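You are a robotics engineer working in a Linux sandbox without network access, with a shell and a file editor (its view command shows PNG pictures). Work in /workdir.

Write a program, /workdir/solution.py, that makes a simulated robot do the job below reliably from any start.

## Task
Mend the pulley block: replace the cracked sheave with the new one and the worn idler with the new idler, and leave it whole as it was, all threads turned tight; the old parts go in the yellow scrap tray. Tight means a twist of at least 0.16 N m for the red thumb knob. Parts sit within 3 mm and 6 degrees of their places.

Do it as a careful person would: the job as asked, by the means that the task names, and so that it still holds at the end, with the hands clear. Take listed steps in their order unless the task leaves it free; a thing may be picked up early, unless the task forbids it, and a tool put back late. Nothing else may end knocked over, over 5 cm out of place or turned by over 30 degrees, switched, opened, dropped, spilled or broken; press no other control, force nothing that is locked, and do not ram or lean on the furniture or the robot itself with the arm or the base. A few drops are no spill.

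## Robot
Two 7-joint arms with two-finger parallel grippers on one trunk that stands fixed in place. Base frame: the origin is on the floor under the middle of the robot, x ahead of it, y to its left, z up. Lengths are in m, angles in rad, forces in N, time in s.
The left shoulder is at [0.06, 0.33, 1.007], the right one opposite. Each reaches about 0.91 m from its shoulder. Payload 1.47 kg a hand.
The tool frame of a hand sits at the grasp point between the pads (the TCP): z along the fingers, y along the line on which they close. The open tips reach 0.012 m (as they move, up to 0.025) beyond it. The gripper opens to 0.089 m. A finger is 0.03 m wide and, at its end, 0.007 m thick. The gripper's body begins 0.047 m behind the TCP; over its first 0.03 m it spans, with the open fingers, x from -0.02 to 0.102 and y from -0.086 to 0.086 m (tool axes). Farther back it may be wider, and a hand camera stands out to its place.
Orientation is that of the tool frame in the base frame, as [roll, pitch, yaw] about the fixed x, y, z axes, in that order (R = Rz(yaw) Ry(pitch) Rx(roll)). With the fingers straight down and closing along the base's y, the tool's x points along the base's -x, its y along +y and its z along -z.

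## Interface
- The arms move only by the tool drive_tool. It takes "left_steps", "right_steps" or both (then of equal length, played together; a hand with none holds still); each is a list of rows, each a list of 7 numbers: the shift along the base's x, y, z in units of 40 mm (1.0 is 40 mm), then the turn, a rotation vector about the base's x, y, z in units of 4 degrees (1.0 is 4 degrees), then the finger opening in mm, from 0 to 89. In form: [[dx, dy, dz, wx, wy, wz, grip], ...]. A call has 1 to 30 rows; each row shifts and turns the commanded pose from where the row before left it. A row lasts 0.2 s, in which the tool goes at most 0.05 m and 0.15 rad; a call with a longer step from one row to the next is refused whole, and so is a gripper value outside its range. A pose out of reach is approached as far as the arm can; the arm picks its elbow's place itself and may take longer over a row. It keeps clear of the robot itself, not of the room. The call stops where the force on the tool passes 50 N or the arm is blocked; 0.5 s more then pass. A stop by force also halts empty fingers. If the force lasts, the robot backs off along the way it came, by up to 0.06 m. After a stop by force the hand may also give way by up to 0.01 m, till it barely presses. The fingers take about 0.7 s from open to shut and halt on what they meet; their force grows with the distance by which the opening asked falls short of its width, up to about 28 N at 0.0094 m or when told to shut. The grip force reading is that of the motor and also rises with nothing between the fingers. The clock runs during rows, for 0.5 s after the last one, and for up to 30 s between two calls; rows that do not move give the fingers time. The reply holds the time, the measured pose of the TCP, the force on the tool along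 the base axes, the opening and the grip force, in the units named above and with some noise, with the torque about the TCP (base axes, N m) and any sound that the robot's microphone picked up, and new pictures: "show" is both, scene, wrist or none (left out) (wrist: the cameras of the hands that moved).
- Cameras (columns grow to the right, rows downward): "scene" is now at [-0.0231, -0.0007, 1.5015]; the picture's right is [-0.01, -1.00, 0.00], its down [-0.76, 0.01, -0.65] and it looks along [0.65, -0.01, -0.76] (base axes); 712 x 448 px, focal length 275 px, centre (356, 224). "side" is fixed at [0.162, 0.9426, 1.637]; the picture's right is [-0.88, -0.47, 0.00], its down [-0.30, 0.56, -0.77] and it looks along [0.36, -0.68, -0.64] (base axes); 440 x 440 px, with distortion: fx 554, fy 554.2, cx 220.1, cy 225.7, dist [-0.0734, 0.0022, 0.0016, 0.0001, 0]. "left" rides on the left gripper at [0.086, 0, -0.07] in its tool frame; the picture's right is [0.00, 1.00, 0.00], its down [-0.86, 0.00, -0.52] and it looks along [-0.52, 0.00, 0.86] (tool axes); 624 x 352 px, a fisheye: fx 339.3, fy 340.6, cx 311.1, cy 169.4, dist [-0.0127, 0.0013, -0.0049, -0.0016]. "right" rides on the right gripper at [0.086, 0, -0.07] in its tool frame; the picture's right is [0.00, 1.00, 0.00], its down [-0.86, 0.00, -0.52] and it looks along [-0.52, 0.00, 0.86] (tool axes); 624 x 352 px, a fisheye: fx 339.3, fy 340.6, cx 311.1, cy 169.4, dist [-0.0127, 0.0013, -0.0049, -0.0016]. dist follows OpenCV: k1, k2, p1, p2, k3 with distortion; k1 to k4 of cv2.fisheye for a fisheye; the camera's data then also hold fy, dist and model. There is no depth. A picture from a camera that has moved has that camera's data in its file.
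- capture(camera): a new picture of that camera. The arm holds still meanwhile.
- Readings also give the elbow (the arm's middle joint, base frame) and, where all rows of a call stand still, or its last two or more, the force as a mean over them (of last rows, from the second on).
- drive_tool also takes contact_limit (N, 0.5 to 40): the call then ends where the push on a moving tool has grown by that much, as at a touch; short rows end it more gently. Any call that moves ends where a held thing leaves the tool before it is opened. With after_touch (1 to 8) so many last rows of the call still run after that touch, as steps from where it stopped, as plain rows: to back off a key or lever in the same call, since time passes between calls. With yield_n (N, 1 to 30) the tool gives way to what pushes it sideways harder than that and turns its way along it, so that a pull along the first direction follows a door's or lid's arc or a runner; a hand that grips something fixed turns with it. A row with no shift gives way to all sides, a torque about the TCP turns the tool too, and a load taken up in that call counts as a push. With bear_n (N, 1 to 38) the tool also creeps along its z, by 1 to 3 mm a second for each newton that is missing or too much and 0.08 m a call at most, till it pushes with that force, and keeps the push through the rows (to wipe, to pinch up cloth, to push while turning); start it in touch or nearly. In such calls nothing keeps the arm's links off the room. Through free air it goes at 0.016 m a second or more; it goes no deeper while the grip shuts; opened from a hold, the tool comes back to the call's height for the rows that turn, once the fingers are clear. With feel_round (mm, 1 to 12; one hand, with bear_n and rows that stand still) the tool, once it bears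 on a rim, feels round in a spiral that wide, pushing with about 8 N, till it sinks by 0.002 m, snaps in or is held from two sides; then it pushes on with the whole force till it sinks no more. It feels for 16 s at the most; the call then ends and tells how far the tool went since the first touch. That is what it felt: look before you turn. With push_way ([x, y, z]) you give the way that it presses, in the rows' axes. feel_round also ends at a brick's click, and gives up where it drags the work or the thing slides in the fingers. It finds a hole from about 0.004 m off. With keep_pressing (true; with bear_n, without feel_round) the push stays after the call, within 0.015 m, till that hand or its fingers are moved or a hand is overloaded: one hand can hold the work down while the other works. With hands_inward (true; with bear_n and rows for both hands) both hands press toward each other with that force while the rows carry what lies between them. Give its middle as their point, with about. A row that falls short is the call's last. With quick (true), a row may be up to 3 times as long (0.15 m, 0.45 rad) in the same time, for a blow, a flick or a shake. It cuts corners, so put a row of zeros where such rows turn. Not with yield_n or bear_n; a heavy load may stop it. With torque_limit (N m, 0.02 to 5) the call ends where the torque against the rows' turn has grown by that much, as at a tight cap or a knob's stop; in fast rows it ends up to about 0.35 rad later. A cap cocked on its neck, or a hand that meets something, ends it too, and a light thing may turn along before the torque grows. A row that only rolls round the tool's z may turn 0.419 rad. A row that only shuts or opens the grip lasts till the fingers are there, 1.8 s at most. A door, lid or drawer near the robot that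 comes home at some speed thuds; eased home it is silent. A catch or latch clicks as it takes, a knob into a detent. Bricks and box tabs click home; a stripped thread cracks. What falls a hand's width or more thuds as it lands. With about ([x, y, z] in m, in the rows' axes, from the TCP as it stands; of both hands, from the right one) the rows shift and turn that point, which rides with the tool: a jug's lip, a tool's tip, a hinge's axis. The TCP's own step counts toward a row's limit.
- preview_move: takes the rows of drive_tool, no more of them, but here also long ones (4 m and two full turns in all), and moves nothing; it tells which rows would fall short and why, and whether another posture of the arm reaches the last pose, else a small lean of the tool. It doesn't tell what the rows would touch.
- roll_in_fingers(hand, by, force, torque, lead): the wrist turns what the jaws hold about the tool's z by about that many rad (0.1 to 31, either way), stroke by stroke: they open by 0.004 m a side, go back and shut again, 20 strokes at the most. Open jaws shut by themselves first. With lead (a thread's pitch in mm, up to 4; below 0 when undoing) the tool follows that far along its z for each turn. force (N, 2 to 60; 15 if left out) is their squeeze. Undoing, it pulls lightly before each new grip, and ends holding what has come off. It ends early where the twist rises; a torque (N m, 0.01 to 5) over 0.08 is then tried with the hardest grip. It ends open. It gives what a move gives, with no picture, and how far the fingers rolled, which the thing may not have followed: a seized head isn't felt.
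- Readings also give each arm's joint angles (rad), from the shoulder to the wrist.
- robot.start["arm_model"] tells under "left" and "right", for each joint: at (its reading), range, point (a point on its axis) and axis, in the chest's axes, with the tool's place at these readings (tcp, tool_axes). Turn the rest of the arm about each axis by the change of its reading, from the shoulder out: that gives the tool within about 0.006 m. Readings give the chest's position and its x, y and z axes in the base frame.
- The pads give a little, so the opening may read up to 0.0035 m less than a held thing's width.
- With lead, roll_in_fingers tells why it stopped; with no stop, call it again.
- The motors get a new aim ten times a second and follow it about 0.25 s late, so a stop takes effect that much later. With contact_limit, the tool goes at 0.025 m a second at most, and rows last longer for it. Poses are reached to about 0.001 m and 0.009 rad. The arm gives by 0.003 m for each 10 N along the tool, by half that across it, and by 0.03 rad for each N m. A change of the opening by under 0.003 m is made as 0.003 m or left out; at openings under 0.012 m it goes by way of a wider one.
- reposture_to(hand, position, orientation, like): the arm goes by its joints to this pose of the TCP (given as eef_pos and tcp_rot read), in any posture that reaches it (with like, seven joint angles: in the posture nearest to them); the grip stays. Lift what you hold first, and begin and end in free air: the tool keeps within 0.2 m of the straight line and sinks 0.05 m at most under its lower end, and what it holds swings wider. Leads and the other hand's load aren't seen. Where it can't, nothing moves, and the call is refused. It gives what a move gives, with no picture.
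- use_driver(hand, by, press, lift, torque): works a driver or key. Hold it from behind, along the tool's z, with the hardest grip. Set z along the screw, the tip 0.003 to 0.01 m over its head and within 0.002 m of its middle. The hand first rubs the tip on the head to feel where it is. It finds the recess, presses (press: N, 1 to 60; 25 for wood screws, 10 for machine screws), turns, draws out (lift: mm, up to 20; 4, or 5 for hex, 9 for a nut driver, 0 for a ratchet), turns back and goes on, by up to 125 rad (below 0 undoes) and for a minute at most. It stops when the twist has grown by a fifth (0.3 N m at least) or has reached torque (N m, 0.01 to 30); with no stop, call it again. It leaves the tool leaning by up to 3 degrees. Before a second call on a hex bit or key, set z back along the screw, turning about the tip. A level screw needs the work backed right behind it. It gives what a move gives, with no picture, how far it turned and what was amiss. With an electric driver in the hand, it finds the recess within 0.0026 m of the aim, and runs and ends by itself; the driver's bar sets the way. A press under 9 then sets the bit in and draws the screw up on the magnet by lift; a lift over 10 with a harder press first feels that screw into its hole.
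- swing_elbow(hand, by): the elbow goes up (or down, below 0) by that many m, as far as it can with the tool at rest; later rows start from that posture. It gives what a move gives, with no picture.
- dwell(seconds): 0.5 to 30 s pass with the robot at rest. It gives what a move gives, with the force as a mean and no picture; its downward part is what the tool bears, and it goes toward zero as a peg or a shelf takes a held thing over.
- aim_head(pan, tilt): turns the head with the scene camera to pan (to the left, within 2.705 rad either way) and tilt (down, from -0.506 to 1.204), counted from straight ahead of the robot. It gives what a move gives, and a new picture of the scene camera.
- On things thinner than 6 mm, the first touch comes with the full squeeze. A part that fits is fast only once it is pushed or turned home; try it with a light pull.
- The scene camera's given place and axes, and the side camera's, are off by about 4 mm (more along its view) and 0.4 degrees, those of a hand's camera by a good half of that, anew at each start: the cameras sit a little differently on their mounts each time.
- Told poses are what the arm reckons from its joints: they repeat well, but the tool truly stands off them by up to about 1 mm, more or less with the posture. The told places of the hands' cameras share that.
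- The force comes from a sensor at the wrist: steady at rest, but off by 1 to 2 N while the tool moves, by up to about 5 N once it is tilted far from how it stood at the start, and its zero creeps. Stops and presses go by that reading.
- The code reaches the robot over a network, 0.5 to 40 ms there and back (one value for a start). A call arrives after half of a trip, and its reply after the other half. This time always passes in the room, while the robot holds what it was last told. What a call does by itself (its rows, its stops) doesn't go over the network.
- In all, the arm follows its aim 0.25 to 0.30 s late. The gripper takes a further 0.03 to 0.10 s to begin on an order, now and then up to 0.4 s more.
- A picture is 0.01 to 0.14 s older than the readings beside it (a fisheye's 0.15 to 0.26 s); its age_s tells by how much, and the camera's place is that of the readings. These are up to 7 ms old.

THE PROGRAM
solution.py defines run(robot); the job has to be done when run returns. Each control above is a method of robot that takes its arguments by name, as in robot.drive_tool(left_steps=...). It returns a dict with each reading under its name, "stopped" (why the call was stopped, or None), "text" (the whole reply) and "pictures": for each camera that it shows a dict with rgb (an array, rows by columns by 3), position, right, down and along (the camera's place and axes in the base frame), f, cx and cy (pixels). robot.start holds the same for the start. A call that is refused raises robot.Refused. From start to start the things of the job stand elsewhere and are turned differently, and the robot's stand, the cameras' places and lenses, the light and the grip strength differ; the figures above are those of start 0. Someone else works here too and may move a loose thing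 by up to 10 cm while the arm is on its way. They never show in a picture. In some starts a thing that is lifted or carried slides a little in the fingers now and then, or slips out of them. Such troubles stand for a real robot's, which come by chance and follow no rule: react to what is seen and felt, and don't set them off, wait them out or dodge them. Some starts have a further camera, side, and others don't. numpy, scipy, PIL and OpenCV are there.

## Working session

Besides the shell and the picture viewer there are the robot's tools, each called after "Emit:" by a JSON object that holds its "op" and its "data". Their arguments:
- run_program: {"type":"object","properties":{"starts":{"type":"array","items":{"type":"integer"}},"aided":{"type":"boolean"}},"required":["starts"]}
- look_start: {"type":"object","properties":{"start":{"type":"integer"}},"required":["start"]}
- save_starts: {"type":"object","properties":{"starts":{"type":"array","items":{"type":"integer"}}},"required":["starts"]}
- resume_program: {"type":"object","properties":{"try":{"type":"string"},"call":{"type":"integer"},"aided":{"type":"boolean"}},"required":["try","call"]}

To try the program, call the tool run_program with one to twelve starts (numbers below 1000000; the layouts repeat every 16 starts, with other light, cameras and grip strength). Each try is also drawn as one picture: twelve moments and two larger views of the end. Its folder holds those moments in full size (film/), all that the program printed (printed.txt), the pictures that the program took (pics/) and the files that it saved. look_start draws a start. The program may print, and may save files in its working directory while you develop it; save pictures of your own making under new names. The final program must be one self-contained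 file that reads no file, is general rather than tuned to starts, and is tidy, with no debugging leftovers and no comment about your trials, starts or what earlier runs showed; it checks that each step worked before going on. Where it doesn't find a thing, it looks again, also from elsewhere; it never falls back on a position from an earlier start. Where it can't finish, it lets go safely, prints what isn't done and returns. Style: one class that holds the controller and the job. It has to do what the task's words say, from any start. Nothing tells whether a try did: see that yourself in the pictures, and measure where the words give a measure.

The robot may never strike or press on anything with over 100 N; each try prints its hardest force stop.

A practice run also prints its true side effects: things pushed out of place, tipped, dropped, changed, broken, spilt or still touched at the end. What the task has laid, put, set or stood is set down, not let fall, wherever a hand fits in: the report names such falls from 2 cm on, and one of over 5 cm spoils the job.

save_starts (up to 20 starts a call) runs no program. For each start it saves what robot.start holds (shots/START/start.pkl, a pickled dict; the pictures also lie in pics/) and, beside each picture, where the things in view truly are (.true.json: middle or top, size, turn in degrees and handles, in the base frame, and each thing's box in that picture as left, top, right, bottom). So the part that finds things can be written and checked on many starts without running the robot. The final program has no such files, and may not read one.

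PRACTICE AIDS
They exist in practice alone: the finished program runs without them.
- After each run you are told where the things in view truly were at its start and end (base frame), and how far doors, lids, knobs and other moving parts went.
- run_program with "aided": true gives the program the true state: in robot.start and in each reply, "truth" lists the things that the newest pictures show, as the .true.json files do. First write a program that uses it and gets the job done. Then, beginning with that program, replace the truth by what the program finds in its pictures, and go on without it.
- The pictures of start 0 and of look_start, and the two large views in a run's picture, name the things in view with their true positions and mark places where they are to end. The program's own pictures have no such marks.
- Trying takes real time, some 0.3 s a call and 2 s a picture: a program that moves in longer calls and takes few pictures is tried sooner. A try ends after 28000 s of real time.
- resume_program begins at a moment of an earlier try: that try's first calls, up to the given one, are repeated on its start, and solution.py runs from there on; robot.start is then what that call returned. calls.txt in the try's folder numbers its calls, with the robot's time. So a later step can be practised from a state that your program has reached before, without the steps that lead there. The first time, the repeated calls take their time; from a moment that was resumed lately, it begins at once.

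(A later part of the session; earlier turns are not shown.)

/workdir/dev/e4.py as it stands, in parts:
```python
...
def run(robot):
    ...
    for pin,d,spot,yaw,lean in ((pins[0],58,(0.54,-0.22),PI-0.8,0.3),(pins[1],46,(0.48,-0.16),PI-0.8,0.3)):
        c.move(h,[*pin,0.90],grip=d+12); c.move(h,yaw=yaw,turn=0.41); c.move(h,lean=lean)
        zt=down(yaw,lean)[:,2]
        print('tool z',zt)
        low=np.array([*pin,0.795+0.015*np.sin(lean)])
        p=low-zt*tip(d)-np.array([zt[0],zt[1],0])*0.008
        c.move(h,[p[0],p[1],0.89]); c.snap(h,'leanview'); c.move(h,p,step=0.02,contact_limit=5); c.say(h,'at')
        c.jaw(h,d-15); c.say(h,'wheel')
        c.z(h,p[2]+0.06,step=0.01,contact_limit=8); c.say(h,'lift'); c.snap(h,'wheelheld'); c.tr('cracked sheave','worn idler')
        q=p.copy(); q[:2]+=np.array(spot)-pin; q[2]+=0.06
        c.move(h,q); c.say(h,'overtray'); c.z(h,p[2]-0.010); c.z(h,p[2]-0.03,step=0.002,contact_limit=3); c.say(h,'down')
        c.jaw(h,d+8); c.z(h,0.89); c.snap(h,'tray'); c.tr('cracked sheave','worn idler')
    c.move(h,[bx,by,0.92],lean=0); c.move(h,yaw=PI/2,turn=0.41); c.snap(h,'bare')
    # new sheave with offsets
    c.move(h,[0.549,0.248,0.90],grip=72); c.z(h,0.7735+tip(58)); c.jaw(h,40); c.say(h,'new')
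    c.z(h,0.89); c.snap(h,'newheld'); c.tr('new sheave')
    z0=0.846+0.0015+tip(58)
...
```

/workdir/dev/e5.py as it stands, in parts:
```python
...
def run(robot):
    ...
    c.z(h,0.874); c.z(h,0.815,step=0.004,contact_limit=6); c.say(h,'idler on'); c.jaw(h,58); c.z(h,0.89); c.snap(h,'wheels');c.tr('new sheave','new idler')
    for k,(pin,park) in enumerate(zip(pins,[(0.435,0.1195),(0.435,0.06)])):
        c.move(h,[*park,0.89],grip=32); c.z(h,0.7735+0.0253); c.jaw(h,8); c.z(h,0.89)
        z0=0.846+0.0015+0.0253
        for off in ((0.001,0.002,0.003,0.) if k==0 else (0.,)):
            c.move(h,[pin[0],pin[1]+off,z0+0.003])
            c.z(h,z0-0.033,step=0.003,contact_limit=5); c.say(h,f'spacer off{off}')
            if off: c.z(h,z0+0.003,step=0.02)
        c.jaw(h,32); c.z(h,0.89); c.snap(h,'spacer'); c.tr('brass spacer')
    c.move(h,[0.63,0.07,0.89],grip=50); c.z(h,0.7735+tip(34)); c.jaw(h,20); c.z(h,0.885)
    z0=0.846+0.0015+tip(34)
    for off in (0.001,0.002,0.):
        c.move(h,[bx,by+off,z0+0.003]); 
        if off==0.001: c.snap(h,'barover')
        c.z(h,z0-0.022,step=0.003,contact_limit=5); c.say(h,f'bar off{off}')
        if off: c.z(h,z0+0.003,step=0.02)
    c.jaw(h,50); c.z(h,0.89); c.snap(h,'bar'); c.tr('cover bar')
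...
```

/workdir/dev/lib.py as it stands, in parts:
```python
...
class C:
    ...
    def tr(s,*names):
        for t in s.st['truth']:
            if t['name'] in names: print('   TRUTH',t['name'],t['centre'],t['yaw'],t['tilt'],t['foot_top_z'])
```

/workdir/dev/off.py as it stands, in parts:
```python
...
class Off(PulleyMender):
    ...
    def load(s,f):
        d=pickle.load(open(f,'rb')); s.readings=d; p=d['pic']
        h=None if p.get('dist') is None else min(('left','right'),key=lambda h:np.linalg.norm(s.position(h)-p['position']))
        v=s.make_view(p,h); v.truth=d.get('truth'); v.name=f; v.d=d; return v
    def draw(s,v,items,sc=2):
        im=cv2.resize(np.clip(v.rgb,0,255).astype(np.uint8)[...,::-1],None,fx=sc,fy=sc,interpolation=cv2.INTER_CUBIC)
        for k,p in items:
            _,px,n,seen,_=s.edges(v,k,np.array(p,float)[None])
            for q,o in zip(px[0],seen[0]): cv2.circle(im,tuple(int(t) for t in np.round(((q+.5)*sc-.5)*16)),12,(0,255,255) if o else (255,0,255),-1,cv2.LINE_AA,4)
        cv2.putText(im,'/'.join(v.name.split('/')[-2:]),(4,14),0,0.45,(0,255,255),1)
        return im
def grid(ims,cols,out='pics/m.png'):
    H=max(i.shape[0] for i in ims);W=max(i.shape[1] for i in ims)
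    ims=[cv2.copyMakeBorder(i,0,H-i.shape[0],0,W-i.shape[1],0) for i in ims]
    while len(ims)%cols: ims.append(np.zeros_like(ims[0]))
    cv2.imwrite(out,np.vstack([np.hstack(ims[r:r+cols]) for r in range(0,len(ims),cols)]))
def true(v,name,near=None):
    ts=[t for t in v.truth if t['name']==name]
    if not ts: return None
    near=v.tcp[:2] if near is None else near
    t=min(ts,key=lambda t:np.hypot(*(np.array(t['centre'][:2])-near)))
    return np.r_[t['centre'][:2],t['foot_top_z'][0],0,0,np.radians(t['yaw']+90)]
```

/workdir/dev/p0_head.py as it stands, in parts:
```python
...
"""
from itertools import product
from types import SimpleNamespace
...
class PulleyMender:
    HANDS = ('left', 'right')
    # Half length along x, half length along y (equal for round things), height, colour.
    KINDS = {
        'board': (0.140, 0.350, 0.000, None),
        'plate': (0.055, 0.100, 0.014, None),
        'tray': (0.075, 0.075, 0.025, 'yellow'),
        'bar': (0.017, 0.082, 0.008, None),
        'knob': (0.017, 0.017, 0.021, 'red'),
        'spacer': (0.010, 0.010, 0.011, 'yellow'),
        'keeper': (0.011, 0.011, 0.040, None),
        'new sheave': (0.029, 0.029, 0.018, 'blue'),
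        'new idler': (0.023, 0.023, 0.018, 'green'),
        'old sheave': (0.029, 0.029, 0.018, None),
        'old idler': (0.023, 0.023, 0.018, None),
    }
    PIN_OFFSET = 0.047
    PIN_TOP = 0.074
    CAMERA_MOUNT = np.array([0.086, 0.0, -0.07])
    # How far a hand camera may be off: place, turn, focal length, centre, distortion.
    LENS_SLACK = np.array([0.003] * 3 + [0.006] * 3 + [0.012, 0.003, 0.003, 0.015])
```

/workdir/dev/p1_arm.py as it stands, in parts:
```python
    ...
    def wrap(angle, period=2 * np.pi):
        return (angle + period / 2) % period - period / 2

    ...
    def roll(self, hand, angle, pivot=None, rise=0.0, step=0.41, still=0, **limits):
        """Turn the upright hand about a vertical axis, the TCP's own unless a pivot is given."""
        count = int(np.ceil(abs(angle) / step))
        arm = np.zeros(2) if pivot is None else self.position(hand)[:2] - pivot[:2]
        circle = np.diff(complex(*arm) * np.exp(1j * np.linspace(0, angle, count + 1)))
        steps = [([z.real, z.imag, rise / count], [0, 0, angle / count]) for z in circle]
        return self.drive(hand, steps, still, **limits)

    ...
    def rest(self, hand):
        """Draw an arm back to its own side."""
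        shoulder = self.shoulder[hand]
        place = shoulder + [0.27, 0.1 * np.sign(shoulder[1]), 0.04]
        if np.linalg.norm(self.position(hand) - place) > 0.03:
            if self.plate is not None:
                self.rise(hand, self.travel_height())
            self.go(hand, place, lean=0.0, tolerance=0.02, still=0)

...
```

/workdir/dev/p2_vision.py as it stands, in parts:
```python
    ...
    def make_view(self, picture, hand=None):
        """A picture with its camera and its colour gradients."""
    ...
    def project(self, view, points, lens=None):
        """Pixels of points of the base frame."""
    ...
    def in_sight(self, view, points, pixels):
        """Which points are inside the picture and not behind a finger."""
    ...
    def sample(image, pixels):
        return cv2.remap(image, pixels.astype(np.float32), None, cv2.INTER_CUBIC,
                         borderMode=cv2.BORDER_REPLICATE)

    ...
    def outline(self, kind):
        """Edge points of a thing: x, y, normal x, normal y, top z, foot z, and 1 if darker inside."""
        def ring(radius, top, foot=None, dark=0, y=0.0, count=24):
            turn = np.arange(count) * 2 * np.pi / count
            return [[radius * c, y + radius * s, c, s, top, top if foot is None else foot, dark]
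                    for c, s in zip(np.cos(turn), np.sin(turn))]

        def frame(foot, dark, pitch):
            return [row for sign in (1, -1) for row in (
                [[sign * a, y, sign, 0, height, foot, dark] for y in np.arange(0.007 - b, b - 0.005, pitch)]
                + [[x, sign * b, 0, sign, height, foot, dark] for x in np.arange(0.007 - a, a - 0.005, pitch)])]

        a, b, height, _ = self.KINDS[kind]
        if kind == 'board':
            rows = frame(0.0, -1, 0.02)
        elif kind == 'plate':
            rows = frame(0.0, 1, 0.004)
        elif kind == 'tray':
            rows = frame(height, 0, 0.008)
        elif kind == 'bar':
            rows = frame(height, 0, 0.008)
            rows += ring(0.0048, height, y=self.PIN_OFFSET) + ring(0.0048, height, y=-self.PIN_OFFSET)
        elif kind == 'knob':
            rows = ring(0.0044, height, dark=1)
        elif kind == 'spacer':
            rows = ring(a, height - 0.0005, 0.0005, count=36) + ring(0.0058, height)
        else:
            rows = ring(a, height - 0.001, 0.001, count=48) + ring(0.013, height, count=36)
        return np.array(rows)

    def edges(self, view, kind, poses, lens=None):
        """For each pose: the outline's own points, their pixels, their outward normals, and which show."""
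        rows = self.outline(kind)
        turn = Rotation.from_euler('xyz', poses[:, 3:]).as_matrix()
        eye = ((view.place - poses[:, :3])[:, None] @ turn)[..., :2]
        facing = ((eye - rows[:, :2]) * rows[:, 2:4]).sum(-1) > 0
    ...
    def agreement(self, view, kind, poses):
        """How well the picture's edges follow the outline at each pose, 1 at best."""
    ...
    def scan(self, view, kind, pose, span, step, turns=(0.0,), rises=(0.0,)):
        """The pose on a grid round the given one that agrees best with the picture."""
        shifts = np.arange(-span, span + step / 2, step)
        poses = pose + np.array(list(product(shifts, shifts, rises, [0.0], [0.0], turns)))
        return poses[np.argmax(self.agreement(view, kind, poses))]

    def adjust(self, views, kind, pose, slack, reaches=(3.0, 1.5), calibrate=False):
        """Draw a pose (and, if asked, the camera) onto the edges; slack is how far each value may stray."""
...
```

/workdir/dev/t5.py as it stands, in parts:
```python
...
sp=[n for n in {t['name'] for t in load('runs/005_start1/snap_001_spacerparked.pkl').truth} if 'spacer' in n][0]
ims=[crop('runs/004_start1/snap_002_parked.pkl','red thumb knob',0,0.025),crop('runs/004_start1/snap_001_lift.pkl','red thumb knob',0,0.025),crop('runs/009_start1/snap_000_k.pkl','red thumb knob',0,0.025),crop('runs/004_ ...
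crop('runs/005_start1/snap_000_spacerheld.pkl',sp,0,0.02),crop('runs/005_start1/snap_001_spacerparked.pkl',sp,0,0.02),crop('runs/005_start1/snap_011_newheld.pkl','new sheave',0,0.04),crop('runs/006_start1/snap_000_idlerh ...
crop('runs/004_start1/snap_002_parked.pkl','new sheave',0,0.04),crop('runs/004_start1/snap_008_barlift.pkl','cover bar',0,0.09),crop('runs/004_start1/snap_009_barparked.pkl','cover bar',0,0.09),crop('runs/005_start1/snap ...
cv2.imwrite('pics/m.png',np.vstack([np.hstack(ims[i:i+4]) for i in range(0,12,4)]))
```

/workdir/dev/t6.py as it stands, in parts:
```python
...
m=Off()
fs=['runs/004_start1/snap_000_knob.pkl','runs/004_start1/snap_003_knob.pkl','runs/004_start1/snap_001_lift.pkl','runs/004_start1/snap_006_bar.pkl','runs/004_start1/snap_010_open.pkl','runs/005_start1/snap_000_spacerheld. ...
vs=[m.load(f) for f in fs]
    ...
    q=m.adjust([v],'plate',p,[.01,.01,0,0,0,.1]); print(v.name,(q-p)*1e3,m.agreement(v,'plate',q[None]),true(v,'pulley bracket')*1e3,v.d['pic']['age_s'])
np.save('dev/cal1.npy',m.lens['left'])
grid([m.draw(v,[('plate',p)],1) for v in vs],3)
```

View /workdir/pics/m.png

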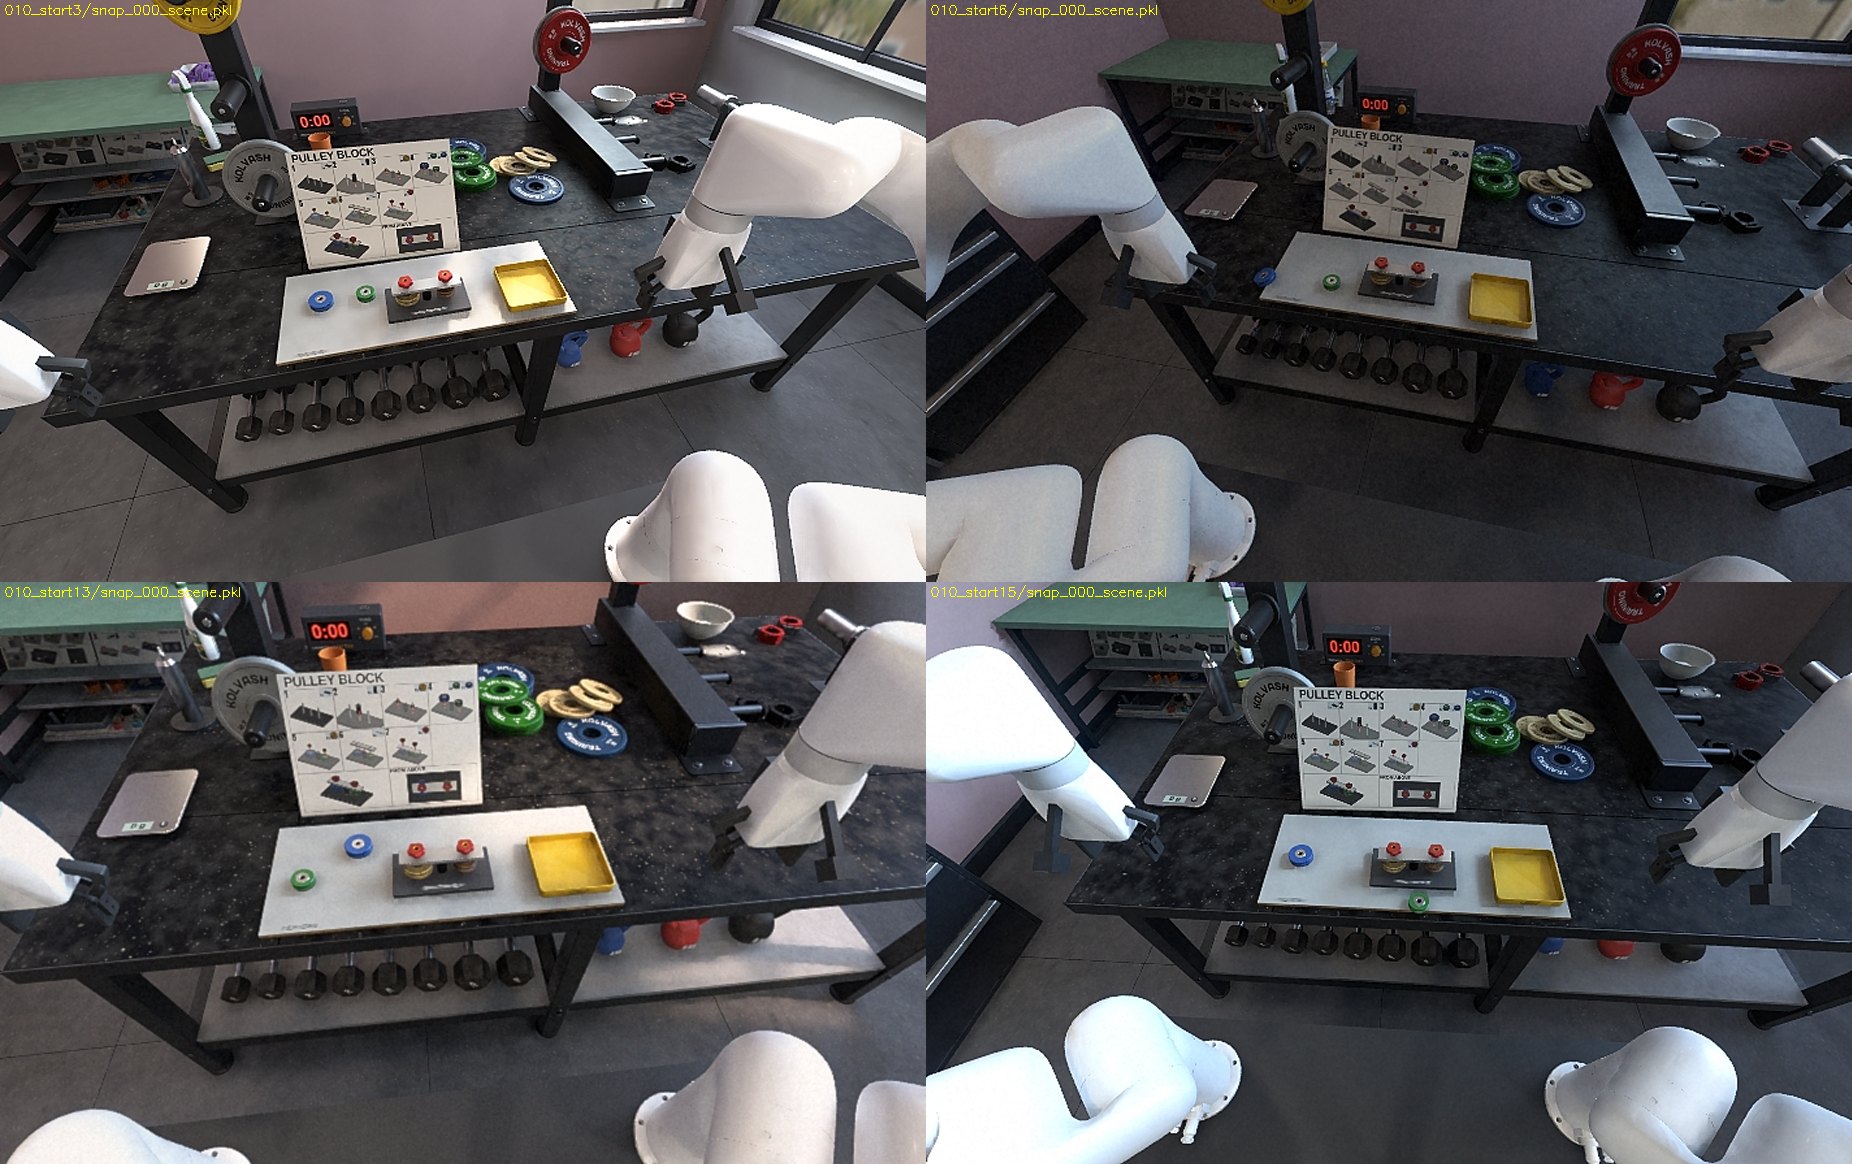

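```bash
cd /workdir; sed -i 's/shoulder + \[0.27, 0.1 \* np.sign(shoulder\[1\]), 0.04\]/shoulder + [0.23, 0.13 * np.sign(shoulder[1]), 0.04]/' dev/p1_arm.py
python - <<'E'
s=open('/workdir/dev/p2_vision.py').read()
a=s.index("        a, b, height, _ = self.KINDS[kind]"); b=s.index("        return np.array(rows)")
s=s[:a]+'''        a, b, height, _ = self.KINDS[kind]
        if kind == 'board':
            rows = frame(0.0, -1, 0.02)
        elif kind in ('plate', 'block'):
            rows = frame(0.0, 1, 0.004)
            if kind == 'block':
                rows += [row for side in (1, -1) for row in ring(0.0044, self.KNOB_TOP, dark=1, y=side * self.PIN_OFFSET)]
        elif kind == 'tray':
            rows = frame(height, 0, 0.008)
        elif kind == 'bar':
            rows = frame(height, 0, 0.008)
            rows += ring(0.0048, height, y=self.PIN_OFFSET) + ring(0.0048, height, y=-self.PIN_OFFSET)
        elif kind == 'knob':
            turn = np.arange(40) * 2 * np.pi / 40
            rim = (0.0158 + 0.0014 * np.cos(5 * turn)) * np.exp(1j * turn)
            normal = -1j * (np.roll(rim, -1) - np.roll(rim, 1))
            rows = [[p.real, p.imag, n.real, n.imag, height - 0.001, 0.010, 0] for p, n in zip(rim, normal / abs(normal))]
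            rows += ring(0.0044, height, dark=1)
        elif kind == 'spacer':
            rows = ring(a, height - 0.0005, 0.0005, count=36) + ring(0.0058, height)
        else:
            rows = ring(a, height - 0.001, 0.001, count=48) + ring(0.013, height, count=36)
'''+s[b:]
open('/workdir/dev/p2_vision.py','w').write(s)
s=open('/workdir/dev/p0_head.py').read()
s=s.replace("""        'tray':""","""        'block': (0.055, 0.100, 0.014, None),
        'tray':""").replace("    PIN_TOP = 0.074\n","    PIN_TOP = 0.074\n    KNOB_TOP = 0.084\n")
s=s.replace("    PIN_OFFSET","""    # Middle and spread of the hue in degrees, and least saturation.
    COLOURS = {'red': (355, 20, 0.4), 'yellow': (44, 20, 0.5), 'green': (130, 40, 0.35), 'blue': (220, 22, 0.45)}
    # The turn after which a thing that is not round looks the same again.
    PERIODS = {'bar': np.pi, 'tray': np.pi / 2, 'knob': 2 * np.pi / 5}
    PIN_OFFSET""",1)
open('/workdir/dev/p0_head.py','w').write(s)
E
cat > dev/p3_find.py <<'E'
    # ------------------------------------------------------------------ finding things

    def colour_mask(self, rgb, colour):
        middle, spread, least = self.COLOURS[colour]
        hue, saturation, value = cv2.split(cv2.cvtColor(np.clip(rgb, 0, 255), cv2.COLOR_RGB2HSV))
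        return (abs(self.wrap(hue - middle, 360)) < spread) & (saturation > least) & (value > 20)

    def candidates(self, view, kind, centre, radius, count=5):
        """Likely poses within a radius at the height of centre, by edges and colour in a top view."""
        a, b, height, colour = self.KINDS[kind]
        cell = 0.001 if view.hand else 0.0025
        half = int(1.5 * np.hypot(a, b) / cell)
        steps = cell * np.arange(-int(radius / cell) - half, int(radius / cell) + half + 1)
        x, y = np.meshgrid(steps, steps, indexing='ij')
        points = centre[:3] + np.dstack([x, y, np.full_like(x, height)])
        pixels = self.project(view, points)
        seen = self.in_sight(view, points, pixels)
        flat = self.sample(view.rgb, pixels)
        smooth = cv2.GaussianBlur(flat * (200 / max(np.percentile(view.rgb, 90), 1)), (0, 0), 0.8)
        slope = np.gradient(smooth, axis=0) + 1j * np.gradient(smooth, axis=1)
        field = seen * (slope ** 2).sum(-1) / ((abs(slope) ** 2).sum(-1) + 60)
        rows = self.outline(kind)
        best, best_turn = np.zeros(x.shape), np.zeros(x.shape)
        if view.hand or not colour:
            for turn in np.arange(0, self.PERIODS.get(kind, 1e-6), 0.002 / b):
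                rim, normal = ((rows[:, i] + 1j * rows[:, i + 1]) * np.exp(1j * turn) for i in (0, 2))
                stencil = np.zeros((2 * half + 1,) * 2, complex)
                np.add.at(stencil, tuple(np.round(part / cell).astype(int) + half for part in (rim.real, rim.imag)),
                          normal ** 2 / len(rows))
                score = cv2.filter2D(field.real, -1, stencil.real) + cv2.filter2D(field.imag, -1, stencil.imag)
                best_turn[score > best] = turn
                best = np.maximum(best, score)
        if colour:
            distance = cell * np.hypot(*np.mgrid[-half:half + 1, -half:half + 1]) / a
            inside, outside = distance < 1, (distance > 1.5) & (distance < 2.1)
            mask = (self.colour_mask(flat, colour) & seen).astype(float)
            contrast = cv2.filter2D(mask, -1, inside / inside.sum() - outside / outside.sum())
            best = np.where(contrast > 0.08, best + 0.5 * contrast, 0)
        best[np.hypot(x, y) > radius] = 0
        found = []
        while len(found) < count and best.max() > 0.06:
            at = np.unravel_index(best.argmax(), best.shape)
            found.append(np.r_[centre[:3] + [x[at], y[at], 0], 0, 0, best_turn[at]])
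            best[np.hypot(x - x[at], y - y[at]) < 1.5 * a] = 0
        return found

    def pinpoint(self, view, kind, guess, span=0.003, swing=0.0):
        """The exact pose of a level thing near a guess, and how well it agrees with the picture."""
        turning = kind in self.PERIODS or kind == 'plate'
        step = 0.0012 / self.KINDS[kind][1]
        turns = step * np.arange(-int(swing / step), int(swing / step) + 1) if turning else (0.0,)
        pose = self.scan(view, kind, guess, span, 0.001, turns)
        pose = self.adjust([view], kind, pose, [0.003, 0.003, 0, 0, 0, 0.1 * turning])
        return pose, self.agreement(view, kind, pose[None])[0]

    def find_block(self, view):
        """The plate's pose from a pair of red knobs, whose known spacing also gives their height."""
        middle = np.mean(list(self.shoulder.values()), axis=0)
        spots = self.candidates(view, 'knob', middle + [0.5, 0, -0.18], 0.55, count=14)
        best, best_score = None, 0.25
        for one, other in combinations(spots, 2):
            line = (one - other)[:2]
            scale = 2 * self.PIN_OFFSET / np.linalg.norm(line)
            if not 0.7 < scale < 1.4:
                continue
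            ray = (one + other)[:3] / 2 + [0, 0, self.KINDS['knob'][2]] - view.place
            yaw = self.wrap(np.arctan2(-line[0], line[1]), np.pi)
            poses = np.array([
                [*(view.place + scale * depth * ray + [dx, dy, 0.005 - self.KNOB_TOP]), 0, 0, yaw + turn]
                for depth, dx, dy, turn in product(np.arange(0.92, 1.09, 0.02), (-0.005, 0, 0.005),
                                                   (-0.003, 0, 0.003), np.arange(-0.08, 0.09, 0.04))])
            scores = self.agreement(view, 'plate', poses)
            if scores.max() > best_score:
                best, best_score = poses[scores.argmax()], scores.max()
        return best if best is None else self.adjust([view], 'plate', best, [0.02, 0.02, 0.03, 0, 0, 0.1])

    def find_board(self, view, plate):
        """The pose of the board under the plate."""
        pose = self.scan(view, 'board', plate, 0.08, 0.008, (-0.06, -0.03, 0, 0.03, 0.06), (-0.02, 0, 0.02))
        return self.adjust([view], 'board', pose, [0.03, 0.03, 0.03, 0, 0, 0.1], (5.0, 3.0, 1.5))

E
sed -i 's/^from itertools import product/from itertools import combinations, product/' dev/p0_head.py
cat > dev/t7.py <<'E'
from off import *
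import json
m=Off(); m.shoulder={'left':np.array([.06,.33,1.007]),'right':np.array([.06,-.33,1.007])}
for s in range(16):
    d=pickle.load(open(f'shots/{s}/start.pkl','rb')); m.readings=d
    v=m.make_view(d['pictures']['scene']); v.truth=json.load(open(f'shots/{s}/pics/000_scene.true.json'))['things']
    t=time.time(); p=m.find_block(v)
    T=lambda n: true(v,n,np.zeros(2))
    if p is None: print(s,'none'); continue
    b=m.find_board(v,p); tb=T('pulley board'); tb[2]=.772
    o=[s,'plate',((p-T('pulley bracket'))*1e3).round()[[0,1,2,5]],m.agreement(v,'plate',p[None]),'board',((b-tb)*1e3).round()[[0,1,2,5]],m.agreement(v,'board',b[None])]
    for k,n in (('tray','yellow scrap tray'),('new sheave',)*2,('new idler',)*2):
        c=m.candidates(v,k,b,0.45); tr=T(n)
        o+=[k[-6:],[((q-tr)[:2]*1e3).round().astype(int).tolist() for q in c[:2]] if tr is not None else '-']
    print(*o,'%.1fs'%(time.time()-t))
E
python dev/t7.py
```

```text
0 plate [19.  0. -6.  0.] [0.6] board [11. -1. -0.  2.] [0.88] tray [[-4, 2]] sheave [[-211, -636], [4, -6]]  idler [[-2, -8]] 0.6s
1 plate [13.  1. -9. -1.] [0.6] board [ 7. -0. -5. -1.] [0.97] tray [[5, 0]] sheave [[3, -1], [-207, -506]]  idler [[5, -2], [-27, -14]] 0.5s
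2 plate [ 3.  7. -0.  5.] [0.62] board [-8.  7.  8.  6.] [0.69] tray [[-20, 9]] sheave [[-143, -460], [-13, 5]]  idler [[-19, -2]] 0.5s
3 plate [7. 1. 4. 8.] [0.64] board [ 1. -0.  7.  7.] [0.66] tray [[-31, 20]] sheave [[-280, -533], [-5, 0]]  idler [[-13, 0]] 0.5s
4 plate [  4.   8. -13.  -4.] [0.58] board [-6.  8. -7. -2.] [0.71] tray [[-11, 16]] sheave [[-145, -418], [-7, 7]]  idler [[-17, 3]] 0.5s
5 plate [ 16.   1. -15.   4.] [0.63] board [ 7. -0. -8.  6.] [0.88] tray [[-8, 2]] sheave [[-205, -452], [0, -2]]  idler [[-4, -5]] 0.5s
6 plate [ 4. -3. -2. -4.] [0.63] board [-5. -4.  4. -7.] [0.59] tray [[-43, 8]] sheave [[-191, -703], [-16, -10]]  idler [[-16, -9]] 0.5sTraceback (most recent call last):
  File "/workdir/dev/t7.py", line 10, in <module>
    b=m.find_board(v,p); tb=T('pulley board'); tb[2]=.772
                                               ~~^^^
TypeError: 'NoneType' object does not support item assignment
```

```bash
cd /workdir; sed -i "s/tb=T('pulley board'); tb\[2\]=.772/tb=T('pulley bracket')+[.03,0,0,0,0,0]/; s/for s in range(16)/for s in range(7,16)/" dev/t7.py; python dev/t7.py
cat > dev/t8.py <<'E'
from off import *
m=Off(); m.lens['left']=np.load('dev/cal1.npy')
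K={'red thumb knob':'knob','brass spacer':'spacer','new sheave':'new sheave','new idler':'new idler','cover bar':'bar','yellow scrap tray':'tray','cracked sheave':'old sheave','worn idler':'old idler'}
ims=[]
for f in ['004_start1/snap_002_parked','004_start1/snap_001_lift','004_start1/snap_009_barparked','004_start1/snap_008_barlift','005_start1/snap_000_spacerheld','005_start1/snap_001_spacerparked','005_start1/snap_006_tray','005_start1/snap_010_bare','005_start1/snap_011_newheld','006_start1/snap_000_idlerheld','006_start1/snap_004_barover','009_start1/snap_000_k']:
    v=m.load(f'runs/{f}.pkl'); items=[]; print(f)
    for t in v.truth:
        if t['name'] not in K: continue
        k=K[t['name']]; tr=np.r_[t['centre'][:2],t['foot_top_z'][0],0,0,0]
        if m.edges(v,k,tr[None])[3].mean()<0.4 or (k=='spacer' and 0.78<tr[2]<0.79): continue
        t0=time.time(); cs=m.candidates(v,k,tr+[0.03,-0.04,0,0,0,0],0.11,3); r=[m.pinpoint(v,k,c,0.002,0.05) for c in cs]
        print('   ',k,'z%.3f'%tr[2],[(np.round((p-tr)[:2]*1e3,1).tolist(),round(s,2)) for p,s in r],'%.1fs'%(time.time()-t0))
        items+=[(k,p) for p,s in r if np.hypot(*(p-tr)[:2])<0.01]
    ims.append(m.draw(v,items,1))
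grid(ims,3)
E
python dev/t8.py | sed 's/np.float64//g'
```

```text
004_start1/snap_002_parked
    new sheave z0.772 [([-2.1, -1.5], (0.89)), ([35.5, -21.4], (0.09))] 0.1s
    new idler z0.772 [([-9.4, -1.6], (0.75)), ([21.0, -13.4], (0.21))] 0.1s
    knob z0.772 [([-1.4, -1.8], (0.86)), ([137.1, -7.2], (0.11))] 0.1s
004_start1/snap_001_lift
    new sheave z0.772 [([-5.4, 15.0], (0.37))] 0.1s
    bar z0.826 [([0.1, 6.2], (0.67)), ([1.1, 58.5], (0.29)), ([-57.1, 18.6], (0.27))] 2.8s
    knob z0.871 [([1.6, -0.6], (0.68)), ([6.6, -27.8], (0.19)), ([122.0, 9.4], (0.17))] 0.1s
    old sheave z0.797 [([8.1, 18.7], (0.25)), ([-6.8, 64.6], (0.19)), ([6.6, -66.5], (0.16))] 0.1s
004_start1/snap_009_barparked
    new sheave z0.772 [([-2.4, 3.6], (0.75)), ([3.3, -38.4], (0.1))] 0.1s
    bar z0.772 [([-1.5, -1.6], (0.91)), ([-2.3, -95.8], (0.43)), ([-1.8, -32.3], (0.35))] 2.7s
    knob z0.772 [([0.1, 3.1], (0.82)), ([-3.6, 67.4], (0.21)), ([-21.9, -18.5], (0.11))] 0.1s
    knob z0.772 [([1.1, -66.9], (0.82)), ([1.2, 9.2], (0.74)), ([-12.1, -18.9], (0.16))] 0.1s
004_start1/snap_008_barlift
    new sheave z0.772 [] 0.0s
    bar z0.859 [([0.2, 2.3], (0.56)), ([-0.8, -96.1], (0.69)), ([117.4, -12.3], (0.33))] 2.4s
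    old sheave z0.797 [([-2.5, -67.3], (0.14)), ([-0.6, -115.2], (0.15)), ([-58.2, -52.2], (0.15))] 0.1s
    old idler z0.797 [([-73.8, -31.0], (0.25)), ([-6.7, 21.3], (0.15)), ([-64.0, 13.8], (0.13))] 0.1s
005_start1/snap_000_spacerheld
    spacer z0.858 [([-0.0, -0.7], (0.41)), ([4.1, -33.7], (0.21)), ([-0.5, -18.5], (0.19))] 0.1s
    bar z0.772 [([0.9, -2.0], (0.81)), ([72.0, 58.9], (0.36)), ([72.1, 26.8], (0.4))] 2.4s
    old sheave z0.797 [([0.6, -0.5], (0.73)), ([2.4, 53.3], (0.28)), ([-0.8, -45.8], (0.17))] 0.1s
005_start1/snap_001_spacerparked
    spacer z0.772 [([-1.2, -0.6], (0.88)), ([99.0, 17.7], (0.11)), ([120.6, -101.7], (0.24))] 0.1s
    spacer z0.815 [([-9.4, 6.4], (0.23)), ([4.2, -1.2], (0.25)), ([-30.0, 18.3], (0.11))] 0.1s
    new idler z0.772 [([-0.3, 1.4], (0.89)), ([-2.3, -33.7], (0.17))] 0.1s
    bar z0.772 [([2.4, -3.5], (0.8)), ([-42.0, 26.8], (0.37)), ([-32.5, 3.2], (0.49))] 2.4s
    knob z0.772 [([3.9, 0.3], (0.67)), ([-17.4, -19.5], (0.24))] 0.1s
    old sheave z0.797 [([0.1, -2.3], (0.77)), ([7.7, -47.0], (0.26)), ([70.0, -13.0], (0.2))] 0.1s
    old idler z0.797 [([7.8, 47.5], (0.3)), ([0.1, -3.3], (0.43)), ([66.5, 52.7], (0.24))] 0.1s
005_start1/snap_006_tray
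    bar z0.772 [([7.3, 7.1], (0.52)), ([4.1, -87.0], (0.32)), ([80.4, -78.2], (0.31))] 2.5s
    old sheave z0.776 [([0.3, -0.9], (0.95)), ([30.9, -31.3], (0.26)), ([-4.9, -72.1], (0.14))] 0.1s
    tray z0.772 [([-0.7, 1.4], (0.97))] 1.6s
005_start1/snap_010_bare
    spacer z0.772 [([-1.7, -60.0], (0.87)), ([-1.3, 1.0], (0.84)), ([85.6, 5.8], (0.57))] 0.1s
    new sheave z0.772 [([2.6, 0.7], (0.87)), ([14.8, -56.3], (0.13)), ([-23.6, -33.8], (0.15))] 0.1s
    spacer z0.772 [([-1.7, -1.0], (0.87)), ([-1.3, 60.0], (0.84)), ([83.9, -35.9], (0.5))] 0.1s
    bar z0.772 [([0.1, -4.0], (0.84)), ([71.9, -29.4], (0.45)), ([-0.8, -98.3], (0.72))] 2.5s
005_start1/snap_011_newheld
    new sheave z0.868 [([0.2, -2.6], (0.78)), ([-3.0, -44.9], (0.09))] 0.1s
    new idler z0.772 [([-1.6, -1.4], (0.85)), ([31.7, -14.8], (0.06)), ([5.7, -37.2], (0.14))] 0.1s
    knob z0.772 [([0.4, -2.2], (0.81)), ([-0.7, 59.1], (0.29))] 0.1s
006_start1/snap_000_idlerheld
    new sheave z0.797 [] 0.0s
    spacer z0.772 [([0.5, -0.8], (0.85)), ([86.4, -32.4], (0.53)), ([87.0, -47.3], (0.07))] 0.1s
    new idler z0.864 [([0.5, -0.0], (0.65)), ([9.1, -35.3], (0.09)), ([-28.2, -22.3], (0.11))] 0.1s
    bar z0.772 [([2.8, -3.0], (0.86)), ([73.9, -33.4], (0.42)), ([74.2, -77.2], (0.43))] 2.4s
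006_start1/snap_004_barover
    spacer z0.815 [] 0.0s
    new sheave z0.797 [] 0.0s
    spacer z0.815 [] 0.0s
    new idler z0.797 [] 0.0s
    bar z0.848 [([1.1, -2.5], (0.6)), ([0.2, -96.3], (0.71)), ([-23.8, -9.6], (0.46))] 2.4s
009_start1/snap_000_k
    new sheave z0.797 [([-2.8, 5.2], (0.18)), ([-47.4, -3.9], (0.11))] 0.1s
    bar z0.826 [([57.8, 42.8], (0.4)), ([-21.3, -4.4], (0.26)), ([-76.2, -11.6], (0.34))] 2.4s
    knob z0.842 [([-1.2, -0.4], (0.72)), ([-22.7, 16.6], (0.11)), ([-0.6, 29.8], (0.26))] 0.1sTraceback (most recent call last):
  File "/workdir/dev/t7.py", line 10, in <module>
    b=m.find_board(v,p); tb=T('pulley bracket')+[.03,0,0,0,0,0]
                            ~~~~~~~~~~~~~~~~~~~^~~~~~~~~~~~~~~~
TypeError: unsupported operand type(s) for +: 'NoneType' and 'list'
```

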